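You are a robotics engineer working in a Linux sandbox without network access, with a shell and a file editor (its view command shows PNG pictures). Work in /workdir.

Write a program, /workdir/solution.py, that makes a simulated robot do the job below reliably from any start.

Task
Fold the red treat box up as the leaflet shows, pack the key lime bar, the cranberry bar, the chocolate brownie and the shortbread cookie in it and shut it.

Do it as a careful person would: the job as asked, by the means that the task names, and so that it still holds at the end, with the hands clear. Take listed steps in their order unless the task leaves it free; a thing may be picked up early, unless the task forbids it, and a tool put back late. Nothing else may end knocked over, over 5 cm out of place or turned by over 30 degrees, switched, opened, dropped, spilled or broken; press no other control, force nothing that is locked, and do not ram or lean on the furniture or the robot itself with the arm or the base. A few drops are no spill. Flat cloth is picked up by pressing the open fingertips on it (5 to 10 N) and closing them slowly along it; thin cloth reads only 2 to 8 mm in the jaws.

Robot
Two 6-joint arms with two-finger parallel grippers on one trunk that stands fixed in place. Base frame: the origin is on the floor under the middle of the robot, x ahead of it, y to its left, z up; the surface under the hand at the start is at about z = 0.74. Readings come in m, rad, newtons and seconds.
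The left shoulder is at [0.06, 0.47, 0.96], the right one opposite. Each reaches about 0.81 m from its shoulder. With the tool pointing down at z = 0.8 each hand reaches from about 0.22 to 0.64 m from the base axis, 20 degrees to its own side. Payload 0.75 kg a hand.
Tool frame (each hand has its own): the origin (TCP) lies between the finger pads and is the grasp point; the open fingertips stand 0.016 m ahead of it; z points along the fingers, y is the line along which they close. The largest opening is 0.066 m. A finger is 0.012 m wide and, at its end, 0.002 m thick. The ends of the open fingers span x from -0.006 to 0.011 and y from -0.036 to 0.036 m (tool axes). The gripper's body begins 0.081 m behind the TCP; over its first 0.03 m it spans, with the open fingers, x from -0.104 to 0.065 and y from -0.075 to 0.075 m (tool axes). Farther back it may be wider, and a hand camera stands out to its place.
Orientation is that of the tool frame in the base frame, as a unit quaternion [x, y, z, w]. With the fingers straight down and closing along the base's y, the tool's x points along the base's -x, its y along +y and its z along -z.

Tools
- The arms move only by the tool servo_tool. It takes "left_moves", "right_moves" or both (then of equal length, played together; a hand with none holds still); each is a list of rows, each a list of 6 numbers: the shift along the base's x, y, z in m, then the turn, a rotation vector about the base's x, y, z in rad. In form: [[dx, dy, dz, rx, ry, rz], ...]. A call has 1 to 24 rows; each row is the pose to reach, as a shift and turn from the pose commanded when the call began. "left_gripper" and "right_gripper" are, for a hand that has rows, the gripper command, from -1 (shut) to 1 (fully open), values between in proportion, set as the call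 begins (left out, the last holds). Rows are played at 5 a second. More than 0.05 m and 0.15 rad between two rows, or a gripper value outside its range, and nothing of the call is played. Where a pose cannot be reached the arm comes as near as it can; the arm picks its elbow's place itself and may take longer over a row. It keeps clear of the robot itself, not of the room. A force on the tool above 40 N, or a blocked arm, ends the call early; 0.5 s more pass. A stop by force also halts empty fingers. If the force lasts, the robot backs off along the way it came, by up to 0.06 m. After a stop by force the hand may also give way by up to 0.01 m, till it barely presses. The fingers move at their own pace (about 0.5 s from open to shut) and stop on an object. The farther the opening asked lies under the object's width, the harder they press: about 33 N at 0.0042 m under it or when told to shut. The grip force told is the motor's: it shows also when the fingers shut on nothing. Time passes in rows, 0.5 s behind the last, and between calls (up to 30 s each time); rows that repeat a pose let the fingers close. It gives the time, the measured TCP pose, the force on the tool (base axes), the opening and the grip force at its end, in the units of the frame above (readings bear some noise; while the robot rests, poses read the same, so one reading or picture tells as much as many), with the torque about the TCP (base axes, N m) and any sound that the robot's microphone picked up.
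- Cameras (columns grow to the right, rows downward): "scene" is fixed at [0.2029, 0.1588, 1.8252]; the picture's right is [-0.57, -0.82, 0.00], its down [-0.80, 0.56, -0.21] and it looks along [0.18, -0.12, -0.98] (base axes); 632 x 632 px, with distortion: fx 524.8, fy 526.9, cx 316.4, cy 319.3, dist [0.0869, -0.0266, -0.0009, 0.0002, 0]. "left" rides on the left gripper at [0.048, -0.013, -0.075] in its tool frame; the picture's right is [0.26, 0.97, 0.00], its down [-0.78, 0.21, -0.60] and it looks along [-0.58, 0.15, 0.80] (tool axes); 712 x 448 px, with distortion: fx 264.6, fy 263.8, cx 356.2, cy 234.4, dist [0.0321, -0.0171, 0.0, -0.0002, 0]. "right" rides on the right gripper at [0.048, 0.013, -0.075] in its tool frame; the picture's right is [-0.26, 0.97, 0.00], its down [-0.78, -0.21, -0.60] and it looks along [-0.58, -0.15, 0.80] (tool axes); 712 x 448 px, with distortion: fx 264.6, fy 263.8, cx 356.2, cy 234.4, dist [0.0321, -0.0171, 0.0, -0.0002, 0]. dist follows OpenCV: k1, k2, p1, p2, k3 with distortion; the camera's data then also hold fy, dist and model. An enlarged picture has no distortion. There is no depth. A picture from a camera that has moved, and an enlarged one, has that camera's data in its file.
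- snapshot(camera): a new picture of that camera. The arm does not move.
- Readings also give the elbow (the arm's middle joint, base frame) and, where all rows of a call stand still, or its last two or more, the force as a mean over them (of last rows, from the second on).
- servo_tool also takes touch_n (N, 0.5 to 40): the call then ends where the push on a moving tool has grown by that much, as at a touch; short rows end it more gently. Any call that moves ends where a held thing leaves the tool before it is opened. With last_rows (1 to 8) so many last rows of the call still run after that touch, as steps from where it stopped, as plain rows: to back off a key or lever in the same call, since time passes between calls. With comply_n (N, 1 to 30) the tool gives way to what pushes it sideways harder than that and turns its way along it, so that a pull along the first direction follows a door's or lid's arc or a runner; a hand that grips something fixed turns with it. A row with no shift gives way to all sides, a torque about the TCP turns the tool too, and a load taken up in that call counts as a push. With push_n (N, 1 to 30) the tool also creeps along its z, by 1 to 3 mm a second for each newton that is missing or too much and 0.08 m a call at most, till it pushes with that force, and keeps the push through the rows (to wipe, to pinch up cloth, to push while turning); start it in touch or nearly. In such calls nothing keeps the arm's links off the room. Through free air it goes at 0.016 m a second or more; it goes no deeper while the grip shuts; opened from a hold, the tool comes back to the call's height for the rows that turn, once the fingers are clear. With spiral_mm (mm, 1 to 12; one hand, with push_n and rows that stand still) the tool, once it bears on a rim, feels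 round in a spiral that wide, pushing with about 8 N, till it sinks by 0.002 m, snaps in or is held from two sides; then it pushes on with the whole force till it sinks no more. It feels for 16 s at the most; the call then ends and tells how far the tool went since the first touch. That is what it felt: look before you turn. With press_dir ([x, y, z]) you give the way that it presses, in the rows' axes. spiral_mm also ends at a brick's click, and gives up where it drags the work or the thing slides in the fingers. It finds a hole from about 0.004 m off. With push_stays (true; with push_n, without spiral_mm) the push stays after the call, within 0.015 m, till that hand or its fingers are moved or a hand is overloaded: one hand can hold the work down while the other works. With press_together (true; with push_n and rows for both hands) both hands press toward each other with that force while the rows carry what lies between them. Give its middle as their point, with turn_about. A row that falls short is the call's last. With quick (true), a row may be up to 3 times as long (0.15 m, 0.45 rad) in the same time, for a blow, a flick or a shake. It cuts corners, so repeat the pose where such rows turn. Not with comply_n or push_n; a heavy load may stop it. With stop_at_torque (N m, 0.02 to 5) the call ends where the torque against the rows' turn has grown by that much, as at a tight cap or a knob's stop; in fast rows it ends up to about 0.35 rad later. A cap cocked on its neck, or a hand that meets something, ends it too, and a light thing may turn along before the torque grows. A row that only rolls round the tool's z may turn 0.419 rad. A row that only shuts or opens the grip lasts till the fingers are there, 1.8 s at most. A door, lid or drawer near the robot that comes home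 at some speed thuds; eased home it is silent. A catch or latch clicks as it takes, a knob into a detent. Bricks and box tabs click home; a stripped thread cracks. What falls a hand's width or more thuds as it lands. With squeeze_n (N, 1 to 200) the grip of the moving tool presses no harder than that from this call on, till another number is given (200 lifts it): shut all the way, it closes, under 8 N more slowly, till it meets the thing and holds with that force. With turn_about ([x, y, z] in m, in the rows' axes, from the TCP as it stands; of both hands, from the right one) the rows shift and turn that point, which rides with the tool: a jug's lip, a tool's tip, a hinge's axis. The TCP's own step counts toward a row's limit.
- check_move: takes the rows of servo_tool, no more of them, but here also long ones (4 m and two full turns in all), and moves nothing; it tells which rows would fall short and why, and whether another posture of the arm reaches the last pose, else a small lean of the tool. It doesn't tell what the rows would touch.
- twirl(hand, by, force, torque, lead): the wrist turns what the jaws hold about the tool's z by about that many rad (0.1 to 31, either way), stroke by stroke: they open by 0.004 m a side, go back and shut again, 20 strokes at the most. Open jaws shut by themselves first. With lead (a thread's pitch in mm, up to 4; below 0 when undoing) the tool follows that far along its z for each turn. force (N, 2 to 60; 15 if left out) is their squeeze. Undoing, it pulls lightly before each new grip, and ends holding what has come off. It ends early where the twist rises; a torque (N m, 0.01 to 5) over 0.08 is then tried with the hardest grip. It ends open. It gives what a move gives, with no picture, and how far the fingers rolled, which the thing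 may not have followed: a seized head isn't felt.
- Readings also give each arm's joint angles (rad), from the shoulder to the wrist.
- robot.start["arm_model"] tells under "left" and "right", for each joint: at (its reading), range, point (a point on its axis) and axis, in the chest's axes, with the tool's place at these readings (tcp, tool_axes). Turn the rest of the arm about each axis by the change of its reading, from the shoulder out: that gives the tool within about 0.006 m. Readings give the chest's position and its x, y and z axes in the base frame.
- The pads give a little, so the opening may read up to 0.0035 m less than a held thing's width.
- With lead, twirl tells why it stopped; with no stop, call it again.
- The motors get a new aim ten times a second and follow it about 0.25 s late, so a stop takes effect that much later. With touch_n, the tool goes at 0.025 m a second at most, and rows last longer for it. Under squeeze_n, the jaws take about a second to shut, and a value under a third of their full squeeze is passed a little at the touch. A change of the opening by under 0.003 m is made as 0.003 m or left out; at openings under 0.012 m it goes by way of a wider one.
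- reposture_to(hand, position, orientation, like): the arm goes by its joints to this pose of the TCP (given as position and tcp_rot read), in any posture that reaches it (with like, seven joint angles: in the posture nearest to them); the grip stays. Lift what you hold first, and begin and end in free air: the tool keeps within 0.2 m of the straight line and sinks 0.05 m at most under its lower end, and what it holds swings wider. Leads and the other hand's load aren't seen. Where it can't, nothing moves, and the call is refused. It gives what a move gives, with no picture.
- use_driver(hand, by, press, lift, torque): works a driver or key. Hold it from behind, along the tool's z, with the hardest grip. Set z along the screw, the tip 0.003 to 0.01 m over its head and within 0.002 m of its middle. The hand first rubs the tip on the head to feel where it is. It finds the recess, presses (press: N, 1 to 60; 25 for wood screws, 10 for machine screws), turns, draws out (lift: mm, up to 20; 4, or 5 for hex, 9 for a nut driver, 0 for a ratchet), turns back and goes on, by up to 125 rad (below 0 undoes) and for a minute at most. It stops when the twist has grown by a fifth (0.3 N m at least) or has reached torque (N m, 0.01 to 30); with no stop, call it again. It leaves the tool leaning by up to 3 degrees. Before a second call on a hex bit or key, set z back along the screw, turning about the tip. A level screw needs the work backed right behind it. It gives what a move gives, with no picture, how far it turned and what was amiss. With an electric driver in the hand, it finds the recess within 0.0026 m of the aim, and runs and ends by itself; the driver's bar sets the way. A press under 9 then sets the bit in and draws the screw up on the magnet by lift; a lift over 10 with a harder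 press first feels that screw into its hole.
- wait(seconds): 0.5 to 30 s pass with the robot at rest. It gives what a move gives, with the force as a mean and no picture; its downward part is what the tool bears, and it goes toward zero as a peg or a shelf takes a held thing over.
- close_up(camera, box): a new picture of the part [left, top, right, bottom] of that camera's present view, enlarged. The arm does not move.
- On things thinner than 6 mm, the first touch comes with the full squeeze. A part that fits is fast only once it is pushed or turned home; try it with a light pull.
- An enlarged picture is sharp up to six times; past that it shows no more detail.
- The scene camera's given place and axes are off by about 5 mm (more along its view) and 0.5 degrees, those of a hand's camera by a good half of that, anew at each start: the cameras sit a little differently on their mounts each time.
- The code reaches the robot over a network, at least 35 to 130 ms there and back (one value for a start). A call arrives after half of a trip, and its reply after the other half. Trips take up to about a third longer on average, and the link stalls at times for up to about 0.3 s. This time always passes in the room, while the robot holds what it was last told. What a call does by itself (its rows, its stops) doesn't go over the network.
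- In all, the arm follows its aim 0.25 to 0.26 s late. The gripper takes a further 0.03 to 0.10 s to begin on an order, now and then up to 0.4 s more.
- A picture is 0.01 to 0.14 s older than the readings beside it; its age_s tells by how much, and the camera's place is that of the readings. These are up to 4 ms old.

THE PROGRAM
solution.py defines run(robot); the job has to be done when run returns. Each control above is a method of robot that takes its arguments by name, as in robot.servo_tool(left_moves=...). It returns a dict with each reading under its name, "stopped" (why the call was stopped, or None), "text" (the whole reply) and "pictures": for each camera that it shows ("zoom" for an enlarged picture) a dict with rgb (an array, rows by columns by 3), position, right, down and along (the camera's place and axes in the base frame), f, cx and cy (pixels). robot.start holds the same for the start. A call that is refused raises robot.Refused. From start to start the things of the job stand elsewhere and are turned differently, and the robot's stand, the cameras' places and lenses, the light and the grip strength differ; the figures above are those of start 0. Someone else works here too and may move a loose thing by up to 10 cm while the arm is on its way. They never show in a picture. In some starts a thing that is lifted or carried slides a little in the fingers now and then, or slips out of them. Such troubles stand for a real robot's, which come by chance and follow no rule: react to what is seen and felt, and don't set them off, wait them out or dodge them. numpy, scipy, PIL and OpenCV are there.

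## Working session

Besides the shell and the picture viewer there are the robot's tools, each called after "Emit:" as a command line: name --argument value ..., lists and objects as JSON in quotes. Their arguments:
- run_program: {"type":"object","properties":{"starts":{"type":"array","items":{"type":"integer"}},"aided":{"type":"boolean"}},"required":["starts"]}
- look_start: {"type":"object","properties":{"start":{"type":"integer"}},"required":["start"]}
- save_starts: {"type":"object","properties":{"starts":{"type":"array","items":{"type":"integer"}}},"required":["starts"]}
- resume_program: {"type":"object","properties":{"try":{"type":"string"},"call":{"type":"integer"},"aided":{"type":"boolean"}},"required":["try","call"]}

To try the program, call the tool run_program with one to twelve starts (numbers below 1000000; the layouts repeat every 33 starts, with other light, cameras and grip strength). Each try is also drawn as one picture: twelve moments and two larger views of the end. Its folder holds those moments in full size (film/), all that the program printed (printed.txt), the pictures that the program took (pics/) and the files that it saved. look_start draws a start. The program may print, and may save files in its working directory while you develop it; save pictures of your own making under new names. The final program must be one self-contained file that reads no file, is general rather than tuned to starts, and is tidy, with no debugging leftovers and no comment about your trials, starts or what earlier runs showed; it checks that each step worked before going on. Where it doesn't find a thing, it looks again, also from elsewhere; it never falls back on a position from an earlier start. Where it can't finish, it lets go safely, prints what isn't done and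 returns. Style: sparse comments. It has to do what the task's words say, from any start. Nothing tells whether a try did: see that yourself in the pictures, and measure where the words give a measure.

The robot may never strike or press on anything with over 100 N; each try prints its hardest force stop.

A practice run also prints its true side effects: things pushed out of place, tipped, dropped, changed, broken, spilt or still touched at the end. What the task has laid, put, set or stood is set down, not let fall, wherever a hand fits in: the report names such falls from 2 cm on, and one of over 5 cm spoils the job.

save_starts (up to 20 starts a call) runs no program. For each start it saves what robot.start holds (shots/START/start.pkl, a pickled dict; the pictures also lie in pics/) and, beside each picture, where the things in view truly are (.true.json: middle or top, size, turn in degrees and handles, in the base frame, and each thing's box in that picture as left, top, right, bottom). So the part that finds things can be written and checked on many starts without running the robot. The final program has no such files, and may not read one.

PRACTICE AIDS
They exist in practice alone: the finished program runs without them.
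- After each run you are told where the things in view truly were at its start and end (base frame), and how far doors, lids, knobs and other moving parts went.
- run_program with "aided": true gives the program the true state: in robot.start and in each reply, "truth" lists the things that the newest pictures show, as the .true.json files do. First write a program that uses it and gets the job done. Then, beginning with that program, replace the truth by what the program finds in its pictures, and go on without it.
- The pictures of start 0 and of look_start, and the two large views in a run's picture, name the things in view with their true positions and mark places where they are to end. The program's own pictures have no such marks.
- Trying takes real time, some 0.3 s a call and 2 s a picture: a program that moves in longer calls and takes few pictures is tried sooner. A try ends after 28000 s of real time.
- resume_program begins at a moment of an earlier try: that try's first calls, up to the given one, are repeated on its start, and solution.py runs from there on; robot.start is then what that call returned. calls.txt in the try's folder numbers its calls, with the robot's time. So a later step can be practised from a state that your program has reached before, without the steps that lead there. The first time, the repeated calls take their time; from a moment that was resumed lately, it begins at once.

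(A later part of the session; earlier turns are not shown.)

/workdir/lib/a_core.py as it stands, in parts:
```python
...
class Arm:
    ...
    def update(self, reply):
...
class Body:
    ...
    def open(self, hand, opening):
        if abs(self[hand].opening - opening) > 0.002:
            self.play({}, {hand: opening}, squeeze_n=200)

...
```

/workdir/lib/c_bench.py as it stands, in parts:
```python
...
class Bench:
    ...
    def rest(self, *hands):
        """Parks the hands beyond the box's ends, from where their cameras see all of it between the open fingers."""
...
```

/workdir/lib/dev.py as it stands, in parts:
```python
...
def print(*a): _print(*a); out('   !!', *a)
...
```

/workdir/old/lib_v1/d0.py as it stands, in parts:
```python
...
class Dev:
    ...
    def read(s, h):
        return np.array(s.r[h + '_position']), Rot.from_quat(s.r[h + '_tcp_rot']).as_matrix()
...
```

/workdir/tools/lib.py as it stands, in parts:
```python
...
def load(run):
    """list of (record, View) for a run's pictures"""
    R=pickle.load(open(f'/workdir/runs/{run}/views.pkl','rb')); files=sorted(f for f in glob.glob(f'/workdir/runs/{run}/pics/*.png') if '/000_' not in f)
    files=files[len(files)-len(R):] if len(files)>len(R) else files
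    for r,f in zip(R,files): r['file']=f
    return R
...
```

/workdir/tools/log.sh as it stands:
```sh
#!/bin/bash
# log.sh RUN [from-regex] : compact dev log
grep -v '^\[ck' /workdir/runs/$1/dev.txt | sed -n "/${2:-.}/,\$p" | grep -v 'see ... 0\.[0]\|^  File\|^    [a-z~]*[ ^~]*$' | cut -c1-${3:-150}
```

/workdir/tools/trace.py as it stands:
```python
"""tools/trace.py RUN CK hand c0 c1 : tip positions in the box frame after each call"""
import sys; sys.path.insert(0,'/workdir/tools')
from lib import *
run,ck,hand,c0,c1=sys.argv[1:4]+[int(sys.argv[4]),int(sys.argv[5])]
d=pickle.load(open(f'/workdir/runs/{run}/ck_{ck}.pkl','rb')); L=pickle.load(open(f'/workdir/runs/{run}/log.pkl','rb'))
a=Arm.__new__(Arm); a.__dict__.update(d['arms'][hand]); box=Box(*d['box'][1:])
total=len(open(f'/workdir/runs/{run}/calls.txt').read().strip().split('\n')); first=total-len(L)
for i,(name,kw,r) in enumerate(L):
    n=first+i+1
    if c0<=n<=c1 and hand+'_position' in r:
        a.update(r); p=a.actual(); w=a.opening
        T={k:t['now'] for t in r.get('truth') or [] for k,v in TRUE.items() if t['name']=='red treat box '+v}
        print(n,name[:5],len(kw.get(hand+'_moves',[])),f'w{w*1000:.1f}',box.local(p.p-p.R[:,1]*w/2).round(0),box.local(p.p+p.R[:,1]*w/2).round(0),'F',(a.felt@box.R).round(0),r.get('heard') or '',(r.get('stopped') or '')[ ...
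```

```bash
cd /workdir; tools/log.sh 058_start8 'FOLD THE EARS' 170 | grep -v 'raise_fro\|crease_to\|see ' | head -70; for s in 2 7 11 14 16 17 19; do echo $s $(tools/log.sh 058_start$s 'FOLD THE EARS' 200 | grep -A14 'FOLD THE EARS' | grep -o 'seam .be [0-9]*\|[nf]be=[-0-9]*' | tr '\n' ' '); done
```

```text
c203 t316 FOLD THE EARS IN
   c224 t366 box(-4,-8,0.1) mm0.044 [87,88] ns=81 fs=83 nfe=84 ffe=83 err(-0,0,-0.4)
    seam ffe 84 2.10
    seam nfe 86 2.14
    seam fbe 106 0.44
    gauge fbe -18
    seam nbe 118 0.24
    gauge nbe -12
c224 t366 FOLD THE EARS IN
   c246 t418 box(-4,-7,0.0) mm0.039 [83,85] ns=78 fs=80 nfe=84 ffe=83 err(-0,-0,-0.3)
    seam fbe 86 3.36
    seam nbe 88 2.92
c246 t418 STAND THE FRONT WALL UP
c246 t418 PRISE UP THE INNER
    prise inner True 47/11/19 46/11/20 46/12/26 46/14/28 44/14/28 44/14/29 36/11/9
   c262 t451 box(-4,5,0.7) mm0.036 [83,85] ns=78 nfe=84 ffe=83 inner=10 err(-1,-2,0.0)
   c286 t480 box(-6,4,0.6) mm0.037 [83,85] ns=78 nfe=84 ffe=83 inner=14 err(0,-3,0.1)
    gauge front 0
   c306 t509 box(-6,3,0.6) mm0.167 [83,85] ns=78 nfe=84 ffe=83 front=43 inner=14 err(0,-4,0.1)
    gauge front 45
c306 t509 CREASE THE FRONT WALL'S TOP
   c338 t561 box(-6,1,1.0) mm0.042 [92,94] ns=87 fs=88 nfe=85 ffe=86 front=51 top=56 inner=15 err(-1,-3,-0.2)
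c338 t561 LOCK THE FRONT WALL'S TABS
   c358 t597 click, click 
   c368 t609 box(-5,-3,1.2) mm0.036 [95,94] ns=89 fs=90 nfe=90 ffe=90 front=90 top=80 inner=99 err(-0,0,-0.5)
    gauge front 105
c368 t609 PRISE UP THE FAR WING
    prise far wing True 63/10/23 62/11/15 62/11/25 62/14/24 58/14/30 58/13/29 39/0/23
   c383 t640 box(-5,-2,-0.6) mm0.035 [93,96] ns=89 nfe=90 ffe=90 front=90 top=80 inner=99 fw=15 err(1,0,0.4)
c383 t640 PRISE UP THE NEAR WING
    prise near wing False 52/11/28 51/11/26 51/10/27 51/14/28 47/11/26 40/1/27 40/0/6
   c398 t670 box(-0,-2,0.0) mm0.035 [95,94] ns=89 nfe=90 ffe=90 front=90 top=80 inner=99 fw=15 err(-1,0,-0.3)
    prise near wing False 51/12/27 50/11/24 50/11/30 50/14/30 46/10/28 41/4/27 41/5/9
   c412 t698 box(3,-4,0.8) mm0.033 [94,95] ns=89 fs=90 nfe=90 ffe=90 front=90 top=80 inner=99 err(0,0,-0.1)
    prise near wing True 49/10/28 49/11/23 49/11/27 49/12/28 45/11/27 45/10/27 43/6/10
   c427 t729 box(6,-5,1.3) mm0.036 [94,95] ns=89 fs=90 nfe=90 ffe=90 front=90 top=80 inner=99 err(-0,0,-0.6)
c427 t729 FOLD THE FAR WING UP
   c445 t763 box(7,-5,1.1) mm0.057 [95,95] ns=89 fs=90 nfe=90 ffe=90 front=90 top=80 inner=99 fw=101 err(-1,1,-0.4)
    gauge fw 105
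c445 t763 FOLD THE NEAR WING UP
   c463 t800 box(6,-3,1.6) mm0.072 [94,95] ns=89 nfe=90 ffe=90 front=90 top=80 inner=99 nw=96 fw=101 err(0,0,0.1)
    gauge nw 105
c463 t800 PRISE UP THE FLAP
    prise flap True 59/12/24 58/11/21 58/11/28 58/14/29 52/11/28 49/12/30 39/0/8
   c477 t832 box(3,-11,1.0) mm0.073 [92,96] ns=89 fs=90 nfe=90 ffe=90 front=90 top=80 inner=99 flap=12 nw=96 err(2,0,-0.3)
c477 t832 FOLD THE FLAP UP
   c493 t867 box(3,-11,0.9) mm0.085 [92,96] ns=89 fs=90 nfe=90 ffe=90 front=90 top=80 inner=99 flap=70 nw=96 err(1,1,-0.2)
    gauge flap 51
c493 t867 STAND THE BACK WALL UP
   c520 t927 box(-20,-6,2.4) mm0.204 [94,95] ns=89 nfe=90 ffe=90 front=90 top=80 inner=99 lid=-8 flap=70 nw=84 err(0,0,-0.7)
    gauge back 9
c520 t927 SLIDE THE BOX INTO PLACE
   c529 t940 box(-2,-11,3.0) mm0.060 [94,94] ns=89 nfe=90 ffe=90 front=90 top=81 inner=98 lid=-8 flap=70 nw=84 err(0,0,-0.2)
   c556 t999 box(-32,128,1.6) mm0.186 [95,93] ns=89 nfe=90 ffe=90 front=90 top=81 inner=98 lid=-2 flap=70 nw=83 err(-0,-134,1.2)
Traceback (most recent call last):
RuntimeError: box mislocated

2 seam fbe 108 seam nbe 110 seam fbe 86 seam nbe 88
7 seam fbe 106 seam nbe 118 seam fbe 88 seam nbe 88
11 seam fbe 110 seam nbe 112 seam fbe 88 seam nbe 88
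14 seam fbe 100 seam nbe 108 seam fbe 86 seam nbe 88
16 seam fbe 108 seam nbe 112 seam fbe 86 seam nbe 88
17 seam fbe 106 seam nbe 118 seam fbe 86 seam nbe 90
19 seam fbe 104 seam nbe 110 seam fbe 88 seam nbe 90
```

```bash
cd /workdir; python3 tools/trace.py 058_start8 493 right 494 520; python3 - <<'E'
import pickle,numpy as np
for s,rng in ((8,(490,522)),(2,None)):
    L=pickle.load(open(f'/workdir/runs/058_start{s}/log.pkl','rb'))
    last=None
    for i,(n,kw,r) in enumerate(L):
        if rng and not rng[0]<=i+1<=rng[1]: continue
        T={t['name'][14:]:t['now'] for t in r.get('truth') or [] if 'now' in t}
        s_={k:round(v) for k,v in T.items() if k in('back wall','lid','right back ear','left back ear','right lid wing','left lid wing','right side','left side')}
        if s_!=last and rng: print(i+1,n,s_)
        last=s_
E
ls runs/058_start8 runs/058_start8/film
```

```text
494 servo 0 w64.2 [-30. 458. 213.] [ 35. 457. 212.] F [-4. -1. -2.]  
495 repos 0 w64.2 [-30. 458. 213.] [ 34. 457. 213.] F [-3. -2. -4.]  
496 servo 0 w64.2 [-30. 458. 214.] [ 34. 457. 213.] F [-2. -1. -2.]  
497 servo 1 w30.1 [-12. 458. 214.] [ 18. 458. 213.] F [-2. -1. -2.]  
498 repos 0 w30.1 [ 93. 216.  80.] [ 63. 216.  82.] F [-1. -1.  4.]  
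499 servo 5 w30.1 [ 95. 217.  20.] [ 65. 217.  22.] F [-1. -1.  4.]  
500 servo 5 w2.4 [ 81. 218.  20.] [ 78. 218.  20.] F [-2.  0.  3.]  
501 servo 21 w2.6 [ 78. 137. 126.] [ 76. 137. 127.] F [ 8. 12. -0.]  
502 wait 0 w2.6 [ 78. 136. 128.] [ 75. 136. 128.] F [ 6. 12. -1.]  
503 servo 5 w2.4 [ 79. 184.  91.] [ 76. 184.  92.] F [-6. -7. -3.]  
504 servo 1 w30.4 [ 93. 185.  90.] [ 63. 185.  92.] F [-4. -6. -3.]  
505 servo 6 w30.4 [ 93. 184. 179.] [ 62. 184. 181.] F [-0.  0. -5.]  
506 repos 0 w30.4 [-11. 458. 210.] [ 19. 457. 210.] F [-9. -3.  0.]  
507 servo 1 w65.9 [-28. 458. 210.] [ 38. 458. 210.] F [-9. -3.  1.]  
508 servo 1 w0.0 [  5. 458. 210.] [  5. 458. 210.] F [-5. -2. -1.]  
509 repos 0 w0.0 [  1. 308. 111.] [  1. 308. 111.] F [-2. -0.  4.]  
510 servo 24 w0.0 [ -8.  92. 150.] [ -8.  92. 150.] F [ 7. 12.  4.]  
511 servo 1 w0.0 [-12.  79. 151.] [-12.  79. 151.] F [ 9. 14.  4.]  
512 wait 0 w0.0 [-12.  77. 151.] [-12.  77. 151.] F [ 8. 13.  4.]  
513 servo 14 w0.0 [  0. 285. 114.] [  0. 285. 114.] F [-7. -3. -5.]  
514 servo 0 w0.0 [  2. 286. 113.] [  2. 286. 113.] F [-7. -3. -5.]  
515 repos 0 w0.0 [  2. 286. 114.] [  2. 286. 114.] F [-5. -2. -4.]  
516 servo 0 w0.0 [  2. 286. 114.] [  2. 286. 114.] F [-6. -1. -4.]  
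517 repos 0 w0.0 [  3. 459. 211.] [  3. 459. 211.] F [-1.  0. -5.]  
518 servo 1 w65.9 [-30. 460. 213.] [ 35. 458. 212.] F [ 1.  0. -4.]  
490 servo_tool {'lid': 0, 'left lid wing': 101, 'right lid wing': 96, 'back wall': 0, 'left back ear': 86, 'right back ear': 90}
491 reposture_to {'right side': 89, 'left side': 90, 'right lid wing': 96}
495 reposture_to {'left side': 90, 'right side': 89, 'left back ear': 86, 'right back ear': 90, 'back wall': 0}
498 reposture_to {'right lid wing': 96, 'lid': 0, 'right side': 89, 'left side': 90}
500 servo_tool {'right lid wing': 85, 'lid': 0, 'right side': 89, 'left side': 90}
501 servo_tool {'right lid wing': 85, 'lid': 11, 'right side': 89, 'right back ear': 90}
502 wait {'right lid wing': 85, 'lid': 10, 'right side': 89, 'right back ear': 90}
503 servo_tool {'right lid wing': 84, 'lid': 9, 'right side': 89, 'right back ear': 90}
504 servo_tool {'right lid wing': 84, 'lid': -1, 'right side': 89, 'right back ear': 90}
505 servo_tool {'right side': 89, 'right lid wing': 84, 'left side': 90, 'lid': -1}
506 reposture_to {'right side': 89, 'left side': 90, 'right back ear': 90, 'left back ear': 86, 'back wall': 12}
509 reposture_to {'right side': 89, 'lid': -1, 'left lid wing': 101, 'right lid wing': 84}
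510 servo_tool {'lid': -8, 'back wall': 30, 'right lid wing': 84, 'right back ear': 90, 'right side': 89}
511 servo_tool {'lid': -18, 'back wall': 42, 'right back ear': 90, 'right lid wing': 84, 'right side': 89}
512 wait {'lid': -20, 'back wall': 44, 'right back ear': 90, 'right lid wing': 84, 'right side': 89}
513 servo_tool {'right side': 89, 'right lid wing': 84, 'lid': -8, 'left side': 90}
514 servo_tool {'right lid wing': 84, 'lid': -8, 'right side': 89, 'left lid wing': 101}
515 reposture_to {'right lid wing': 84, 'lid': -8, 'left lid wing': 101, 'back wall': 15, 'right back ear': 90, 'left back ear': 86}
517 reposture_to {'right lid wing': 84, 'lid': -8, 'right side': 89}
522 reposture_to {'right side': 89, 'left side': 90, 'right back ear': 90, 'left back ear': 86, 'back wall': 15}
runs/058_start8:
calls.txt
ck_134.pkl
ck_148.pkl
ck_162.pkl
ck_182.pkl
ck_203.pkl
ck_224.pkl
ck_246.pkl
ck_306.pkl
ck_338.pkl
ck_368.pkl
ck_383.pkl
ck_427.pkl
ck_445.pkl
ck_463.pkl
ck_477.pkl
ck_493.pkl
ck_520.pkl
ck_71.pkl
ck_83.pkl
ck_95.pkl
ck_fold_back.pkl
ck_fold_ears.pkl
ck_fold_front.pkl
ck_fold_lid.pkl
ck_fold_sides.pkl
dev.txt
film
film.png
log.pkl
pics
printed.txt
solution.py
views.pkl

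runs/058_start8/film:
00_0s.png
01_25s.png
02_64s.png
03_118s.png
04_165s.png
05_241s.png
06_340s.png
07_465s.png
08_609s.png
09_757s.png
10_891s.png
11_1000s.png
```

```bash
cd /workdir; python3 - <<'E'
import pickle,numpy as np,glob
for run in sorted(glob.glob('/workdir/runs/05[678]_*')):
    try: L=pickle.load(open(run+'/log.pkl','rb')); ck=pickle.load(open(run+'/ck_fold_front.pkl','rb'))['n']; cb=pickle.load(open(run+'/ck_fold_back.pkl','rb'))['n']
    except Exception as e: continue
    tot=len(open(run+'/calls.txt').read().strip().split('\n')); first=tot-len(L)
    mx={}; rest={}; atb={}; sd={}
    for i,(n,kw,r) in enumerate(L):
        c=first+i+1
        T={t['name'][14:]:t['now'] for t in r.get('truth') or [] if 'now' in t}
        for k in ('left back ear','right back ear'):
            if k in T:
                if T[k]>mx.get(k,0): mx[k]=T[k]; sd[k]=T.get(k[:-9]+' side')
                if c<=ck: rest[k]=T[k]
                if c<=cb: atb[k]=T[k]
    print(run[-11:],[ (round(mx[k]),sd[k] and round(sd[k]),round(rest[k]),round(atb[k])) for k in sorted(mx)])
E
python3 tools/trace.py 058_start8 224 right 230 246
```

```text
/056_start1 [(152, 79, 89, 88), (153, 79, 90, 89)]
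/056_start4 [(149, 80, 87, 87), (153, 79, 90, 89)]
/056_start5 [(151, 79, 88, 88), (152, 78, 89, 89)]
057_start10 [(150, 80, 88, 87), (153, 78, 90, 89)]
057_start16 [(148, 81, 87, 86), (151, 79, 89, 88)]
/057_start9 [(149, 80, 88, 87), (150, 80, 88, 87)]
058_start11 [(147, 82, 86, 86), (152, 78, 90, 89)]
058_start14 [(149, 80, 87, 87), (151, 79, 89, 88)]
058_start16 [(148, 80, 87, 86), (153, 78, 90, 89)]
058_start17 [(149, 81, 88, 87), (152, 79, 90, 89)]
058_start19 [(150, 79, 88, 88), (152, 79, 90, 89)]
/058_start2 [(148, 81, 87, 86), (152, 79, 89, 89)]
/058_start7 [(149, 80, 88, 87), (151, 79, 89, 88)]
/058_start8 [(148, 80, 87, 86), (154, 78, 90, 90)]
230 servo 24 w43.8 [-63.  45.  14.] [-19.  45.  14.] F [11. 10.  4.]  
231 wait 0 w43.8 [-63.  44.  14.] [-20.  44.  14.] F [8. 7. 4.]  
232 servo 7 w44.0 [-55. 106.  12.] [-11. 106.  13.] F [-8. -6. -5.]  
233 servo 5 w44.0 [-56. 108.  84.] [-12. 108.  84.] F [ 0. -0. -5.]  
234 repos 0 w44.0 [ 79. 117.  83.] [123. 117.  83.] F [-6. -7. -4.]  
235 servo 24 w43.8 [16. 47. 13.] [59. 47. 13.] F [7. 9. 3.]  
236 servo 1 w43.8 [19. 42. 13.] [63. 43. 13.] F [6. 9. 4.]  
237 wait 0 w43.8 [19. 41. 13.] [63. 42. 13.] F [1. 5. 2.]  
238 servo 7 w44.0 [ 11. 106.  13.] [ 55. 106.  13.] F [-8. -7. -6.]  
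239 servo 5 w44.0 [  8. 107.  82.] [ 52. 107.  82.] F [-0.  1. -5.]  
240 servo 0 w44.0 [  8. 107.  83.] [ 52. 107.  83.] F [-0.  0. -5.]  
241 repos 0 w44.0 [  8. 107.  84.] [ 52. 106.  84.] F [-0. -1. -6.]  
242 servo 0 w44.0 [  7. 106.  84.] [ 51. 106.  84.] F [-1. -0. -4.]  
243 repos 0 w44.0 [-18. 454. 210.] [ 26. 454. 210.] F [-9. -2.  0.]  
244 servo 1 w65.9 [-27. 456. 210.] [ 39. 455. 210.] F [-6. -1. -0.]  
```

```bash
cd /workdir; grep -c 'left the tool' runs/058*/dev.txt | tr '\n' ' '; grep -h -B1 'left the tool' runs/058*/dev.txt | cut -c1-120 | head -30; python3 - <<'E'
import pickle,numpy as np,glob
from scipy.spatial.transform import Rotation as Ro
for run in sorted(glob.glob('/workdir/runs/05[678]_*')):
    try: L=pickle.load(open(run+'/log.pkl','rb'))
    except Exception as e: continue
    T={}; o=[]
    for i,(n,kw,r) in enumerate(L):
        new={t['name']:t for t in r.get('truth') or [] if 'box' not in t['name'] and 'centre' in t and any(w in t['name'] for w in ('bar','brownie','cookie'))}
        if kw.get('squeeze_n')==4:
            h='left' if 'left_moves' in kw else 'right'; p=np.array(r[h+'_position']); R=Ro.from_quat(r[h+'_tcp_rot']).as_matrix()
            k=min(T,key=lambda k:np.linalg.norm(np.array(T[k]['centre'])-p))
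            if k in new:
                d=(np.array(new[k]['centre'])-T[k]['centre'])*1000
                o.append(f"{k[:3]}{h[0]}({p[0]:.2f},{p[1]:.2f}){d@R[:,1]:.0f}/w{r[h+'_gripper_width']*1000:.0f}/g{r[h+'_grip_force']:.0f}")
        T.update(new)
    if o: print(run[-11:],' '.join(o))
E
```

```text
runs/058_start11/dev.txt:0 runs/058_start14/dev.txt:0 runs/058_start16/dev.txt:5 runs/058_start17/dev.txt:0 runs/058_start19/dev.txt:1 runs/058_start2/dev.txt:1 runs/058_start7/dev.txt:1 runs/058_start8/dev.txt:0 c205 t351 PRISE UP THE INNER
   c215 t378  stopped in row 6 (left hand): the held thing left the tool; the commanded pose is now the measured one
   !! prise up the inner: stopped in row 6 (left hand): the held thing left the tool; the commanded pose is now the meas
--
c301 t509 LOCK THE FRONT WALL'S TABS
   c308 t524  stopped in row 2 (left hand): the held thing left the tool; the commanded pose is now the measured one
--
   c544 tuck_flap l w33.0 g3.9 [  2. -44.  75.] [  2. -73.  58.] e [2. 2. 1.] F [-7.  6.  0.] back=90.5 lid=77.4 flap=10
   c546 t967  stopped in row 4 (left hand): the held thing left the tool; the commanded pose is now the measured one
   !! shut the lid: stopped in row 4 (left hand): the held thing left the tool; the commanded pose is now the measured o
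--
c266 t471 LOCK THE FRONT WALL'S TABS
   c273 t486  stopped in row 2 (left hand): the held thing left the tool; the commanded pose is now the measured one
--
c293 t530 LOCK THE FRONT WALL'S TABS
   c300 t544  stopped in row 2 (left hand): the held thing left the tool; the commanded pose is now the measured one
--
c296 t510 LOCK THE FRONT WALL'S TABS
   c304 t526  stopped in row 1 (left hand): the held thing left the tool; the commanded pose is now the measured one
/056_start1 keyl(0.65,0.34)1/w39/g5 cral(0.42,0.38)-2/w39/g4 chol(0.58,0.40)-2/w42/g3 shor(0.54,-0.31)2/w49/g4 shor(0.52,-0.25)1/w49/g4
/056_start4 keyl(0.50,0.34)3/w39/g4 keyl(0.50,0.36)-1/w39/g4 cral(0.41,0.38)0/w39/g4 chol(0.59,0.36)-4/w41/g4 shor(0.34,-0.37)1/w49/g4
/056_start5 keyl(0.38,0.33)2/w39/g5 keyl(0.38,0.38)3/w40/g2 cral(0.67,0.21)1/w41/g6 cral(0.56,0.28)0/w39/g5 chol(0.65,0.38)7/w43/g4 shor(0.52,-0.33)-2/w49/g4
/056_start7 shor(0.44,-0.26)-1/w49/g3
057_start10 keyl(0.64,0.30)1/w39/g4 cral(0.48,0.35)1/w40/g4 keyl(0.42,0.17)0/w0/g0 cral(0.45,0.25)-1/w39/g6 chol(0.63,0.40)2/w40/g5 shor(0.60,-0.37)-3/w49/g4
057_start16 shor(0.60,-0.22)-3/w49/g3 keyl(0.36,0.35)-1/w40/g3 cral(0.52,0.35)-2/w39/g5 chol(0.46,0.43)-2/w40/g5 shor(0.56,-0.29)4/w49/g4
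/057_start7 shor(0.44,-0.26)0/w49/g3
/057_start8 cral(0.45,0.31)1/w39/g5 chol(0.33,0.28)2/w43/g2
/057_start9 shor(0.47,-0.26)0/w49/g6 keyl(0.62,0.34)3/w40/g4 cral(0.52,0.33)3/w39/g4 chol(0.40,0.40)-2/w41/g3 shor(0.50,-0.32)2/w49/g4
058_start11 keyl(0.72,0.38)2/w43/g3 keyl(0.55,0.24)-1/w52/g4 keyl(0.55,0.24)0/w52/g3 keyl(0.55,0.24)0/w48/g4 keyl(0.55,0.24)0/w48/g5 keyl(0.55,0.24)-1/w48/g2 keyl(0.55,0.24)0/w48/g3 keyl(0.55,0.25)0/w40/g2 cral(0.49,0.36)1/w39/g4 chol(0.49,0.21)-4/w43/g3 shor(0.48,-0.41)5/w49/g6
058_start14 shor(0.50,-0.26)1/w49/g4 keyl(0.35,0.36)-4/w39/g4 cral(0.49,0.35)-4/w41/g5 cral(0.47,0.31)-2/w39/g6 chol(0.58,0.31)-2/w42/g3 shor(0.51,-0.32)3/w49/g3
058_start16 shor(0.59,-0.22)6/w49/g4 keyl(0.36,0.35)0/w40/g5 cral(0.52,0.35)-1/w39/g4 chol(0.47,0.43)1/w45/g3 chol(0.45,0.36)-0/w39/g5 shor(0.56,-0.29)2/w49/g6
058_start17 keyl(0.34,0.37)-4/w39/g4 cral(0.49,0.40)-2/w41/g6 cral(0.49,0.36)1/w40/g5 chol(0.66,0.31)-2/w41/g4 shor(0.39,-0.34)-4/w49/g4
058_start19 keyl(0.49,0.44)-0/w41/g6 keyl(0.47,0.28)0/w39/g5 cral(0.42,0.36)1/w40/g3 chol(0.53,0.34)-2/w39/g5 shor(0.35,-0.26)2/w49/g4
/058_start2 shor(0.56,-0.22)2/w49/g3 keyl(0.58,0.33)-1/w39/g4 cral(0.45,0.40)-3/w40/g4 chol(0.68,0.38)1/w42/g2 shor(0.57,-0.28)-0/w49/g4
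/058_start7 shor(0.44,-0.26)1/w49/g3 keyl(0.52,0.41)-4/w39/g6 cral(0.34,0.37)-6/w39/g5 chol(0.53,0.51)10/w24/g3 chol(0.53,0.51)1/w21/g3 chol(0.54,0.51)-4/w46/g2 chol(0.52,0.41)-3/w45/g2 shor(0.52,-0.33)3/w49/g5
/058_start8 cral(0.45,0.31)-1/w39/g6 chol(0.33,0.28)2/w43/g2
```

```bash
cd /workdir; tools/log.sh 058_start7 'PACK THE CHOC' 130 | head -32 | grep -v ' box('; grep -h 'plan ' runs/05[678]*/dev.txt | grep -v '(.*, 0), ' | cut -c1-100 | grep -v None | head -20; grep -c draw_nearer runs/058*/dev.txt | head -1; python3 - <<'E'
import json,glob,numpy as np
for s in range(20):
    T={}
    for f in glob.glob(f'/workdir/shots/{s}/pics/*.true.json'):
        d=json.load(open(f))
        for t in (d if isinstance(d,list) else d.get('things',[])):
            if any(w in t['name'] for w in ('bar','brownie','cookie')) and 'centre' in t: T[t['name'][:3]]=np.round(t['centre'][:2],2).tolist()
    print(s,T)
E
```

```text
c489 t874 PACK THE CHOCOLATE BROWNIE
    plan left cho [0.533 0.515] -> [0.461 0.055] None
    plan left cho [0.533 0.515] -> [0.53 0.47] ((270, 0, 20), 30)
    c491 see cho 0.65 [0.535 0.512]  err[-3. -6.] 0
    c493 see cho 0.59 [0.534 0.511]  err[-4. -7.] -6
    c495 grip w24.3 g3.3
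    c496 grip w21.3 g2.7
   !! pack the chocolate brownie: the chocolate brownie is not in the fingers
    c508 see cho 0.58 [0.542 0.525]  err[-4. -3.] -2
    plan left cho [0.542 0.525] -> [0.462 0.054] None
    plan left cho [0.542 0.525] -> [0.54 0.47] ((0, 30, 10), -54)
    c514 see cho 0.47 [0.542 0.518]  err[ -4. -10.] 1
    c516 see cho 0.56 [0.541 0.516]  err[ -5. -12.] 7
    c518 grip w46.2 g2.5
    plan left cho [0.54 0.47] -> [0.461 0.055] ((270, 0, 0), 2)
    c528 see cho 0.57 [0.546 0.473]  err[-2. -2.] 2
    c530 see cho 0.59 [0.518 0.43 ]  err[-5.  0.] 2
   !! pack the chocolate brownie: the chocolate brownie has been moved
    plan left cho [0.518 0.43 ] -> [0.461 0.054] ((270, 0, 0), 6)
    c536 see cho 0.59 [0.521 0.426]  err[-2. -4.] 2
    c538 see cho 0.58 [0.521 0.425]  err[-2. -5.] 8
    c540 grip w45.1 g2.0
c548 t956 PACK THE SHORTBREAD COOKIE
    plan right sho [ 0.51 -0.32] -> [0.394 0.049] ((300, 22, 0), 134)
    c550 see sho 0.68 [ 0.511 -0.325]  err[ 6. -2.] 0
    c552 see sho 0.24 [ 0.512 -0.325]  err[ 7. -2.] 0
    c554 grip w49.3 g4.7
    plan left cra [0.673 0.211] -> [0.57 0.27] ((180, 30, 10), 54)
    plan left key [0.716 0.383] -> [0.55 0.25] ((180, 30, 20), 0)
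    plan left cra [0.495 0.354] -> [0.48 0.31] ((180, 0, -10), 111)
    plan left cho [0.46  0.434] -> [0.46 0.37] ((90, 40, 10), -107)
    plan left cra [0.489 0.4  ] -> [0.49 0.36] ((180, 0, 10), 49)
    plan left key [0.488 0.432] -> [0.48 0.27] ((0, 40, 10), -55)
    plan left cho [0.533 0.515] -> [0.53 0.47] ((270, 0, 20), 30)
    plan left cho [0.542 0.525] -> [0.54 0.47] ((0, 30, 10), -54)
runs/058_start11/dev.txt:0
0 {'key': [0.42, 0.36], 'cra': [0.52, 0.39], 'cho': [0.64, 0.37], 'sho': [0.35, -0.41]}
1 {'key': [0.76, 0.31], 'cra': [0.42, 0.39], 'cho': [0.58, 0.4], 'sho': [0.55, -0.32]}
2 {'key': [0.58, 0.33], 'cra': [0.45, 0.4], 'cho': [0.68, 0.38], 'sho': [0.56, -0.22]}
3 {'key': [0.35, 0.38], 'cra': [0.61, 0.51], 'cho': [0.4, 0.47], 'sho': [0.4, -0.29]}
4 {'key': [0.5, 0.33], 'cra': [0.41, 0.37], 'cho': [0.6, 0.36], 'sho': [0.34, -0.37]}
5 {'key': [0.38, 0.32], 'cra': [0.67, 0.22], 'cho': [0.64, 0.38], 'sho': [0.52, -0.32]}
6 {'key': [0.36, 0.38], 'cra': [0.62, 0.35], 'cho': [0.52, 0.34], 'sho': [0.57, -0.24]}
7 {'key': [0.52, 0.42], 'cra': [0.35, 0.37], 'cho': [0.54, 0.51], 'sho': [0.44, -0.26]}
8 {'key': [0.39, 0.4], 'cra': [0.45, 0.31], 'cho': [0.34, 0.28], 'sho': [0.38, -0.36]}
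9 {'key': [0.61, 0.35], 'cra': [0.52, 0.33], 'cho': [0.4, 0.41], 'sho': [0.47, -0.26]}
10 {'key': [0.64, 0.31], 'cra': [0.48, 0.35], 'cho': [0.63, 0.4], 'sho': [0.6, -0.37]}
11 {'key': [0.71, 0.38], 'cra': [0.49, 0.36], 'cho': [0.61, 0.32], 'sho': [0.48, -0.4]}
12 {'key': [0.41, 0.33], 'cra': [0.51, 0.32], 'cho': [0.6, 0.34], 'sho': [0.58, -0.34]}
13 {'key': [0.42, 0.39], 'cra': [0.66, 0.36], 'cho': [0.64, 0.14], 'sho': [0.4, -0.27]}
14 {'key': [0.35, 0.37], 'cra': [0.5, 0.36], 'cho': [0.58, 0.31], 'sho': [0.5, -0.26]}
15 {'key': [0.39, 0.34], 'cra': [0.31, 0.42], 'cho': [0.68, 0.27], 'sho': [0.47, -0.33]}
16 {'key': [0.36, 0.35], 'cra': [0.52, 0.35], 'cho': [0.46, 0.43], 'sho': [0.6, -0.22]}
17 {'key': [0.35, 0.37], 'cra': [0.49, 0.4], 'cho': [0.66, 0.32], 'sho': [0.39, -0.34]}
18 {'key': [0.43, 0.47], 'cra': [0.33, 0.4], 'cho': [0.59, 0.35], 'sho': [0.48, -0.24]}
19 {'key': [0.48, 0.43], 'cra': [0.42, 0.36], 'cho': [0.53, 0.35], 'sho': [0.4, -0.32]}
```

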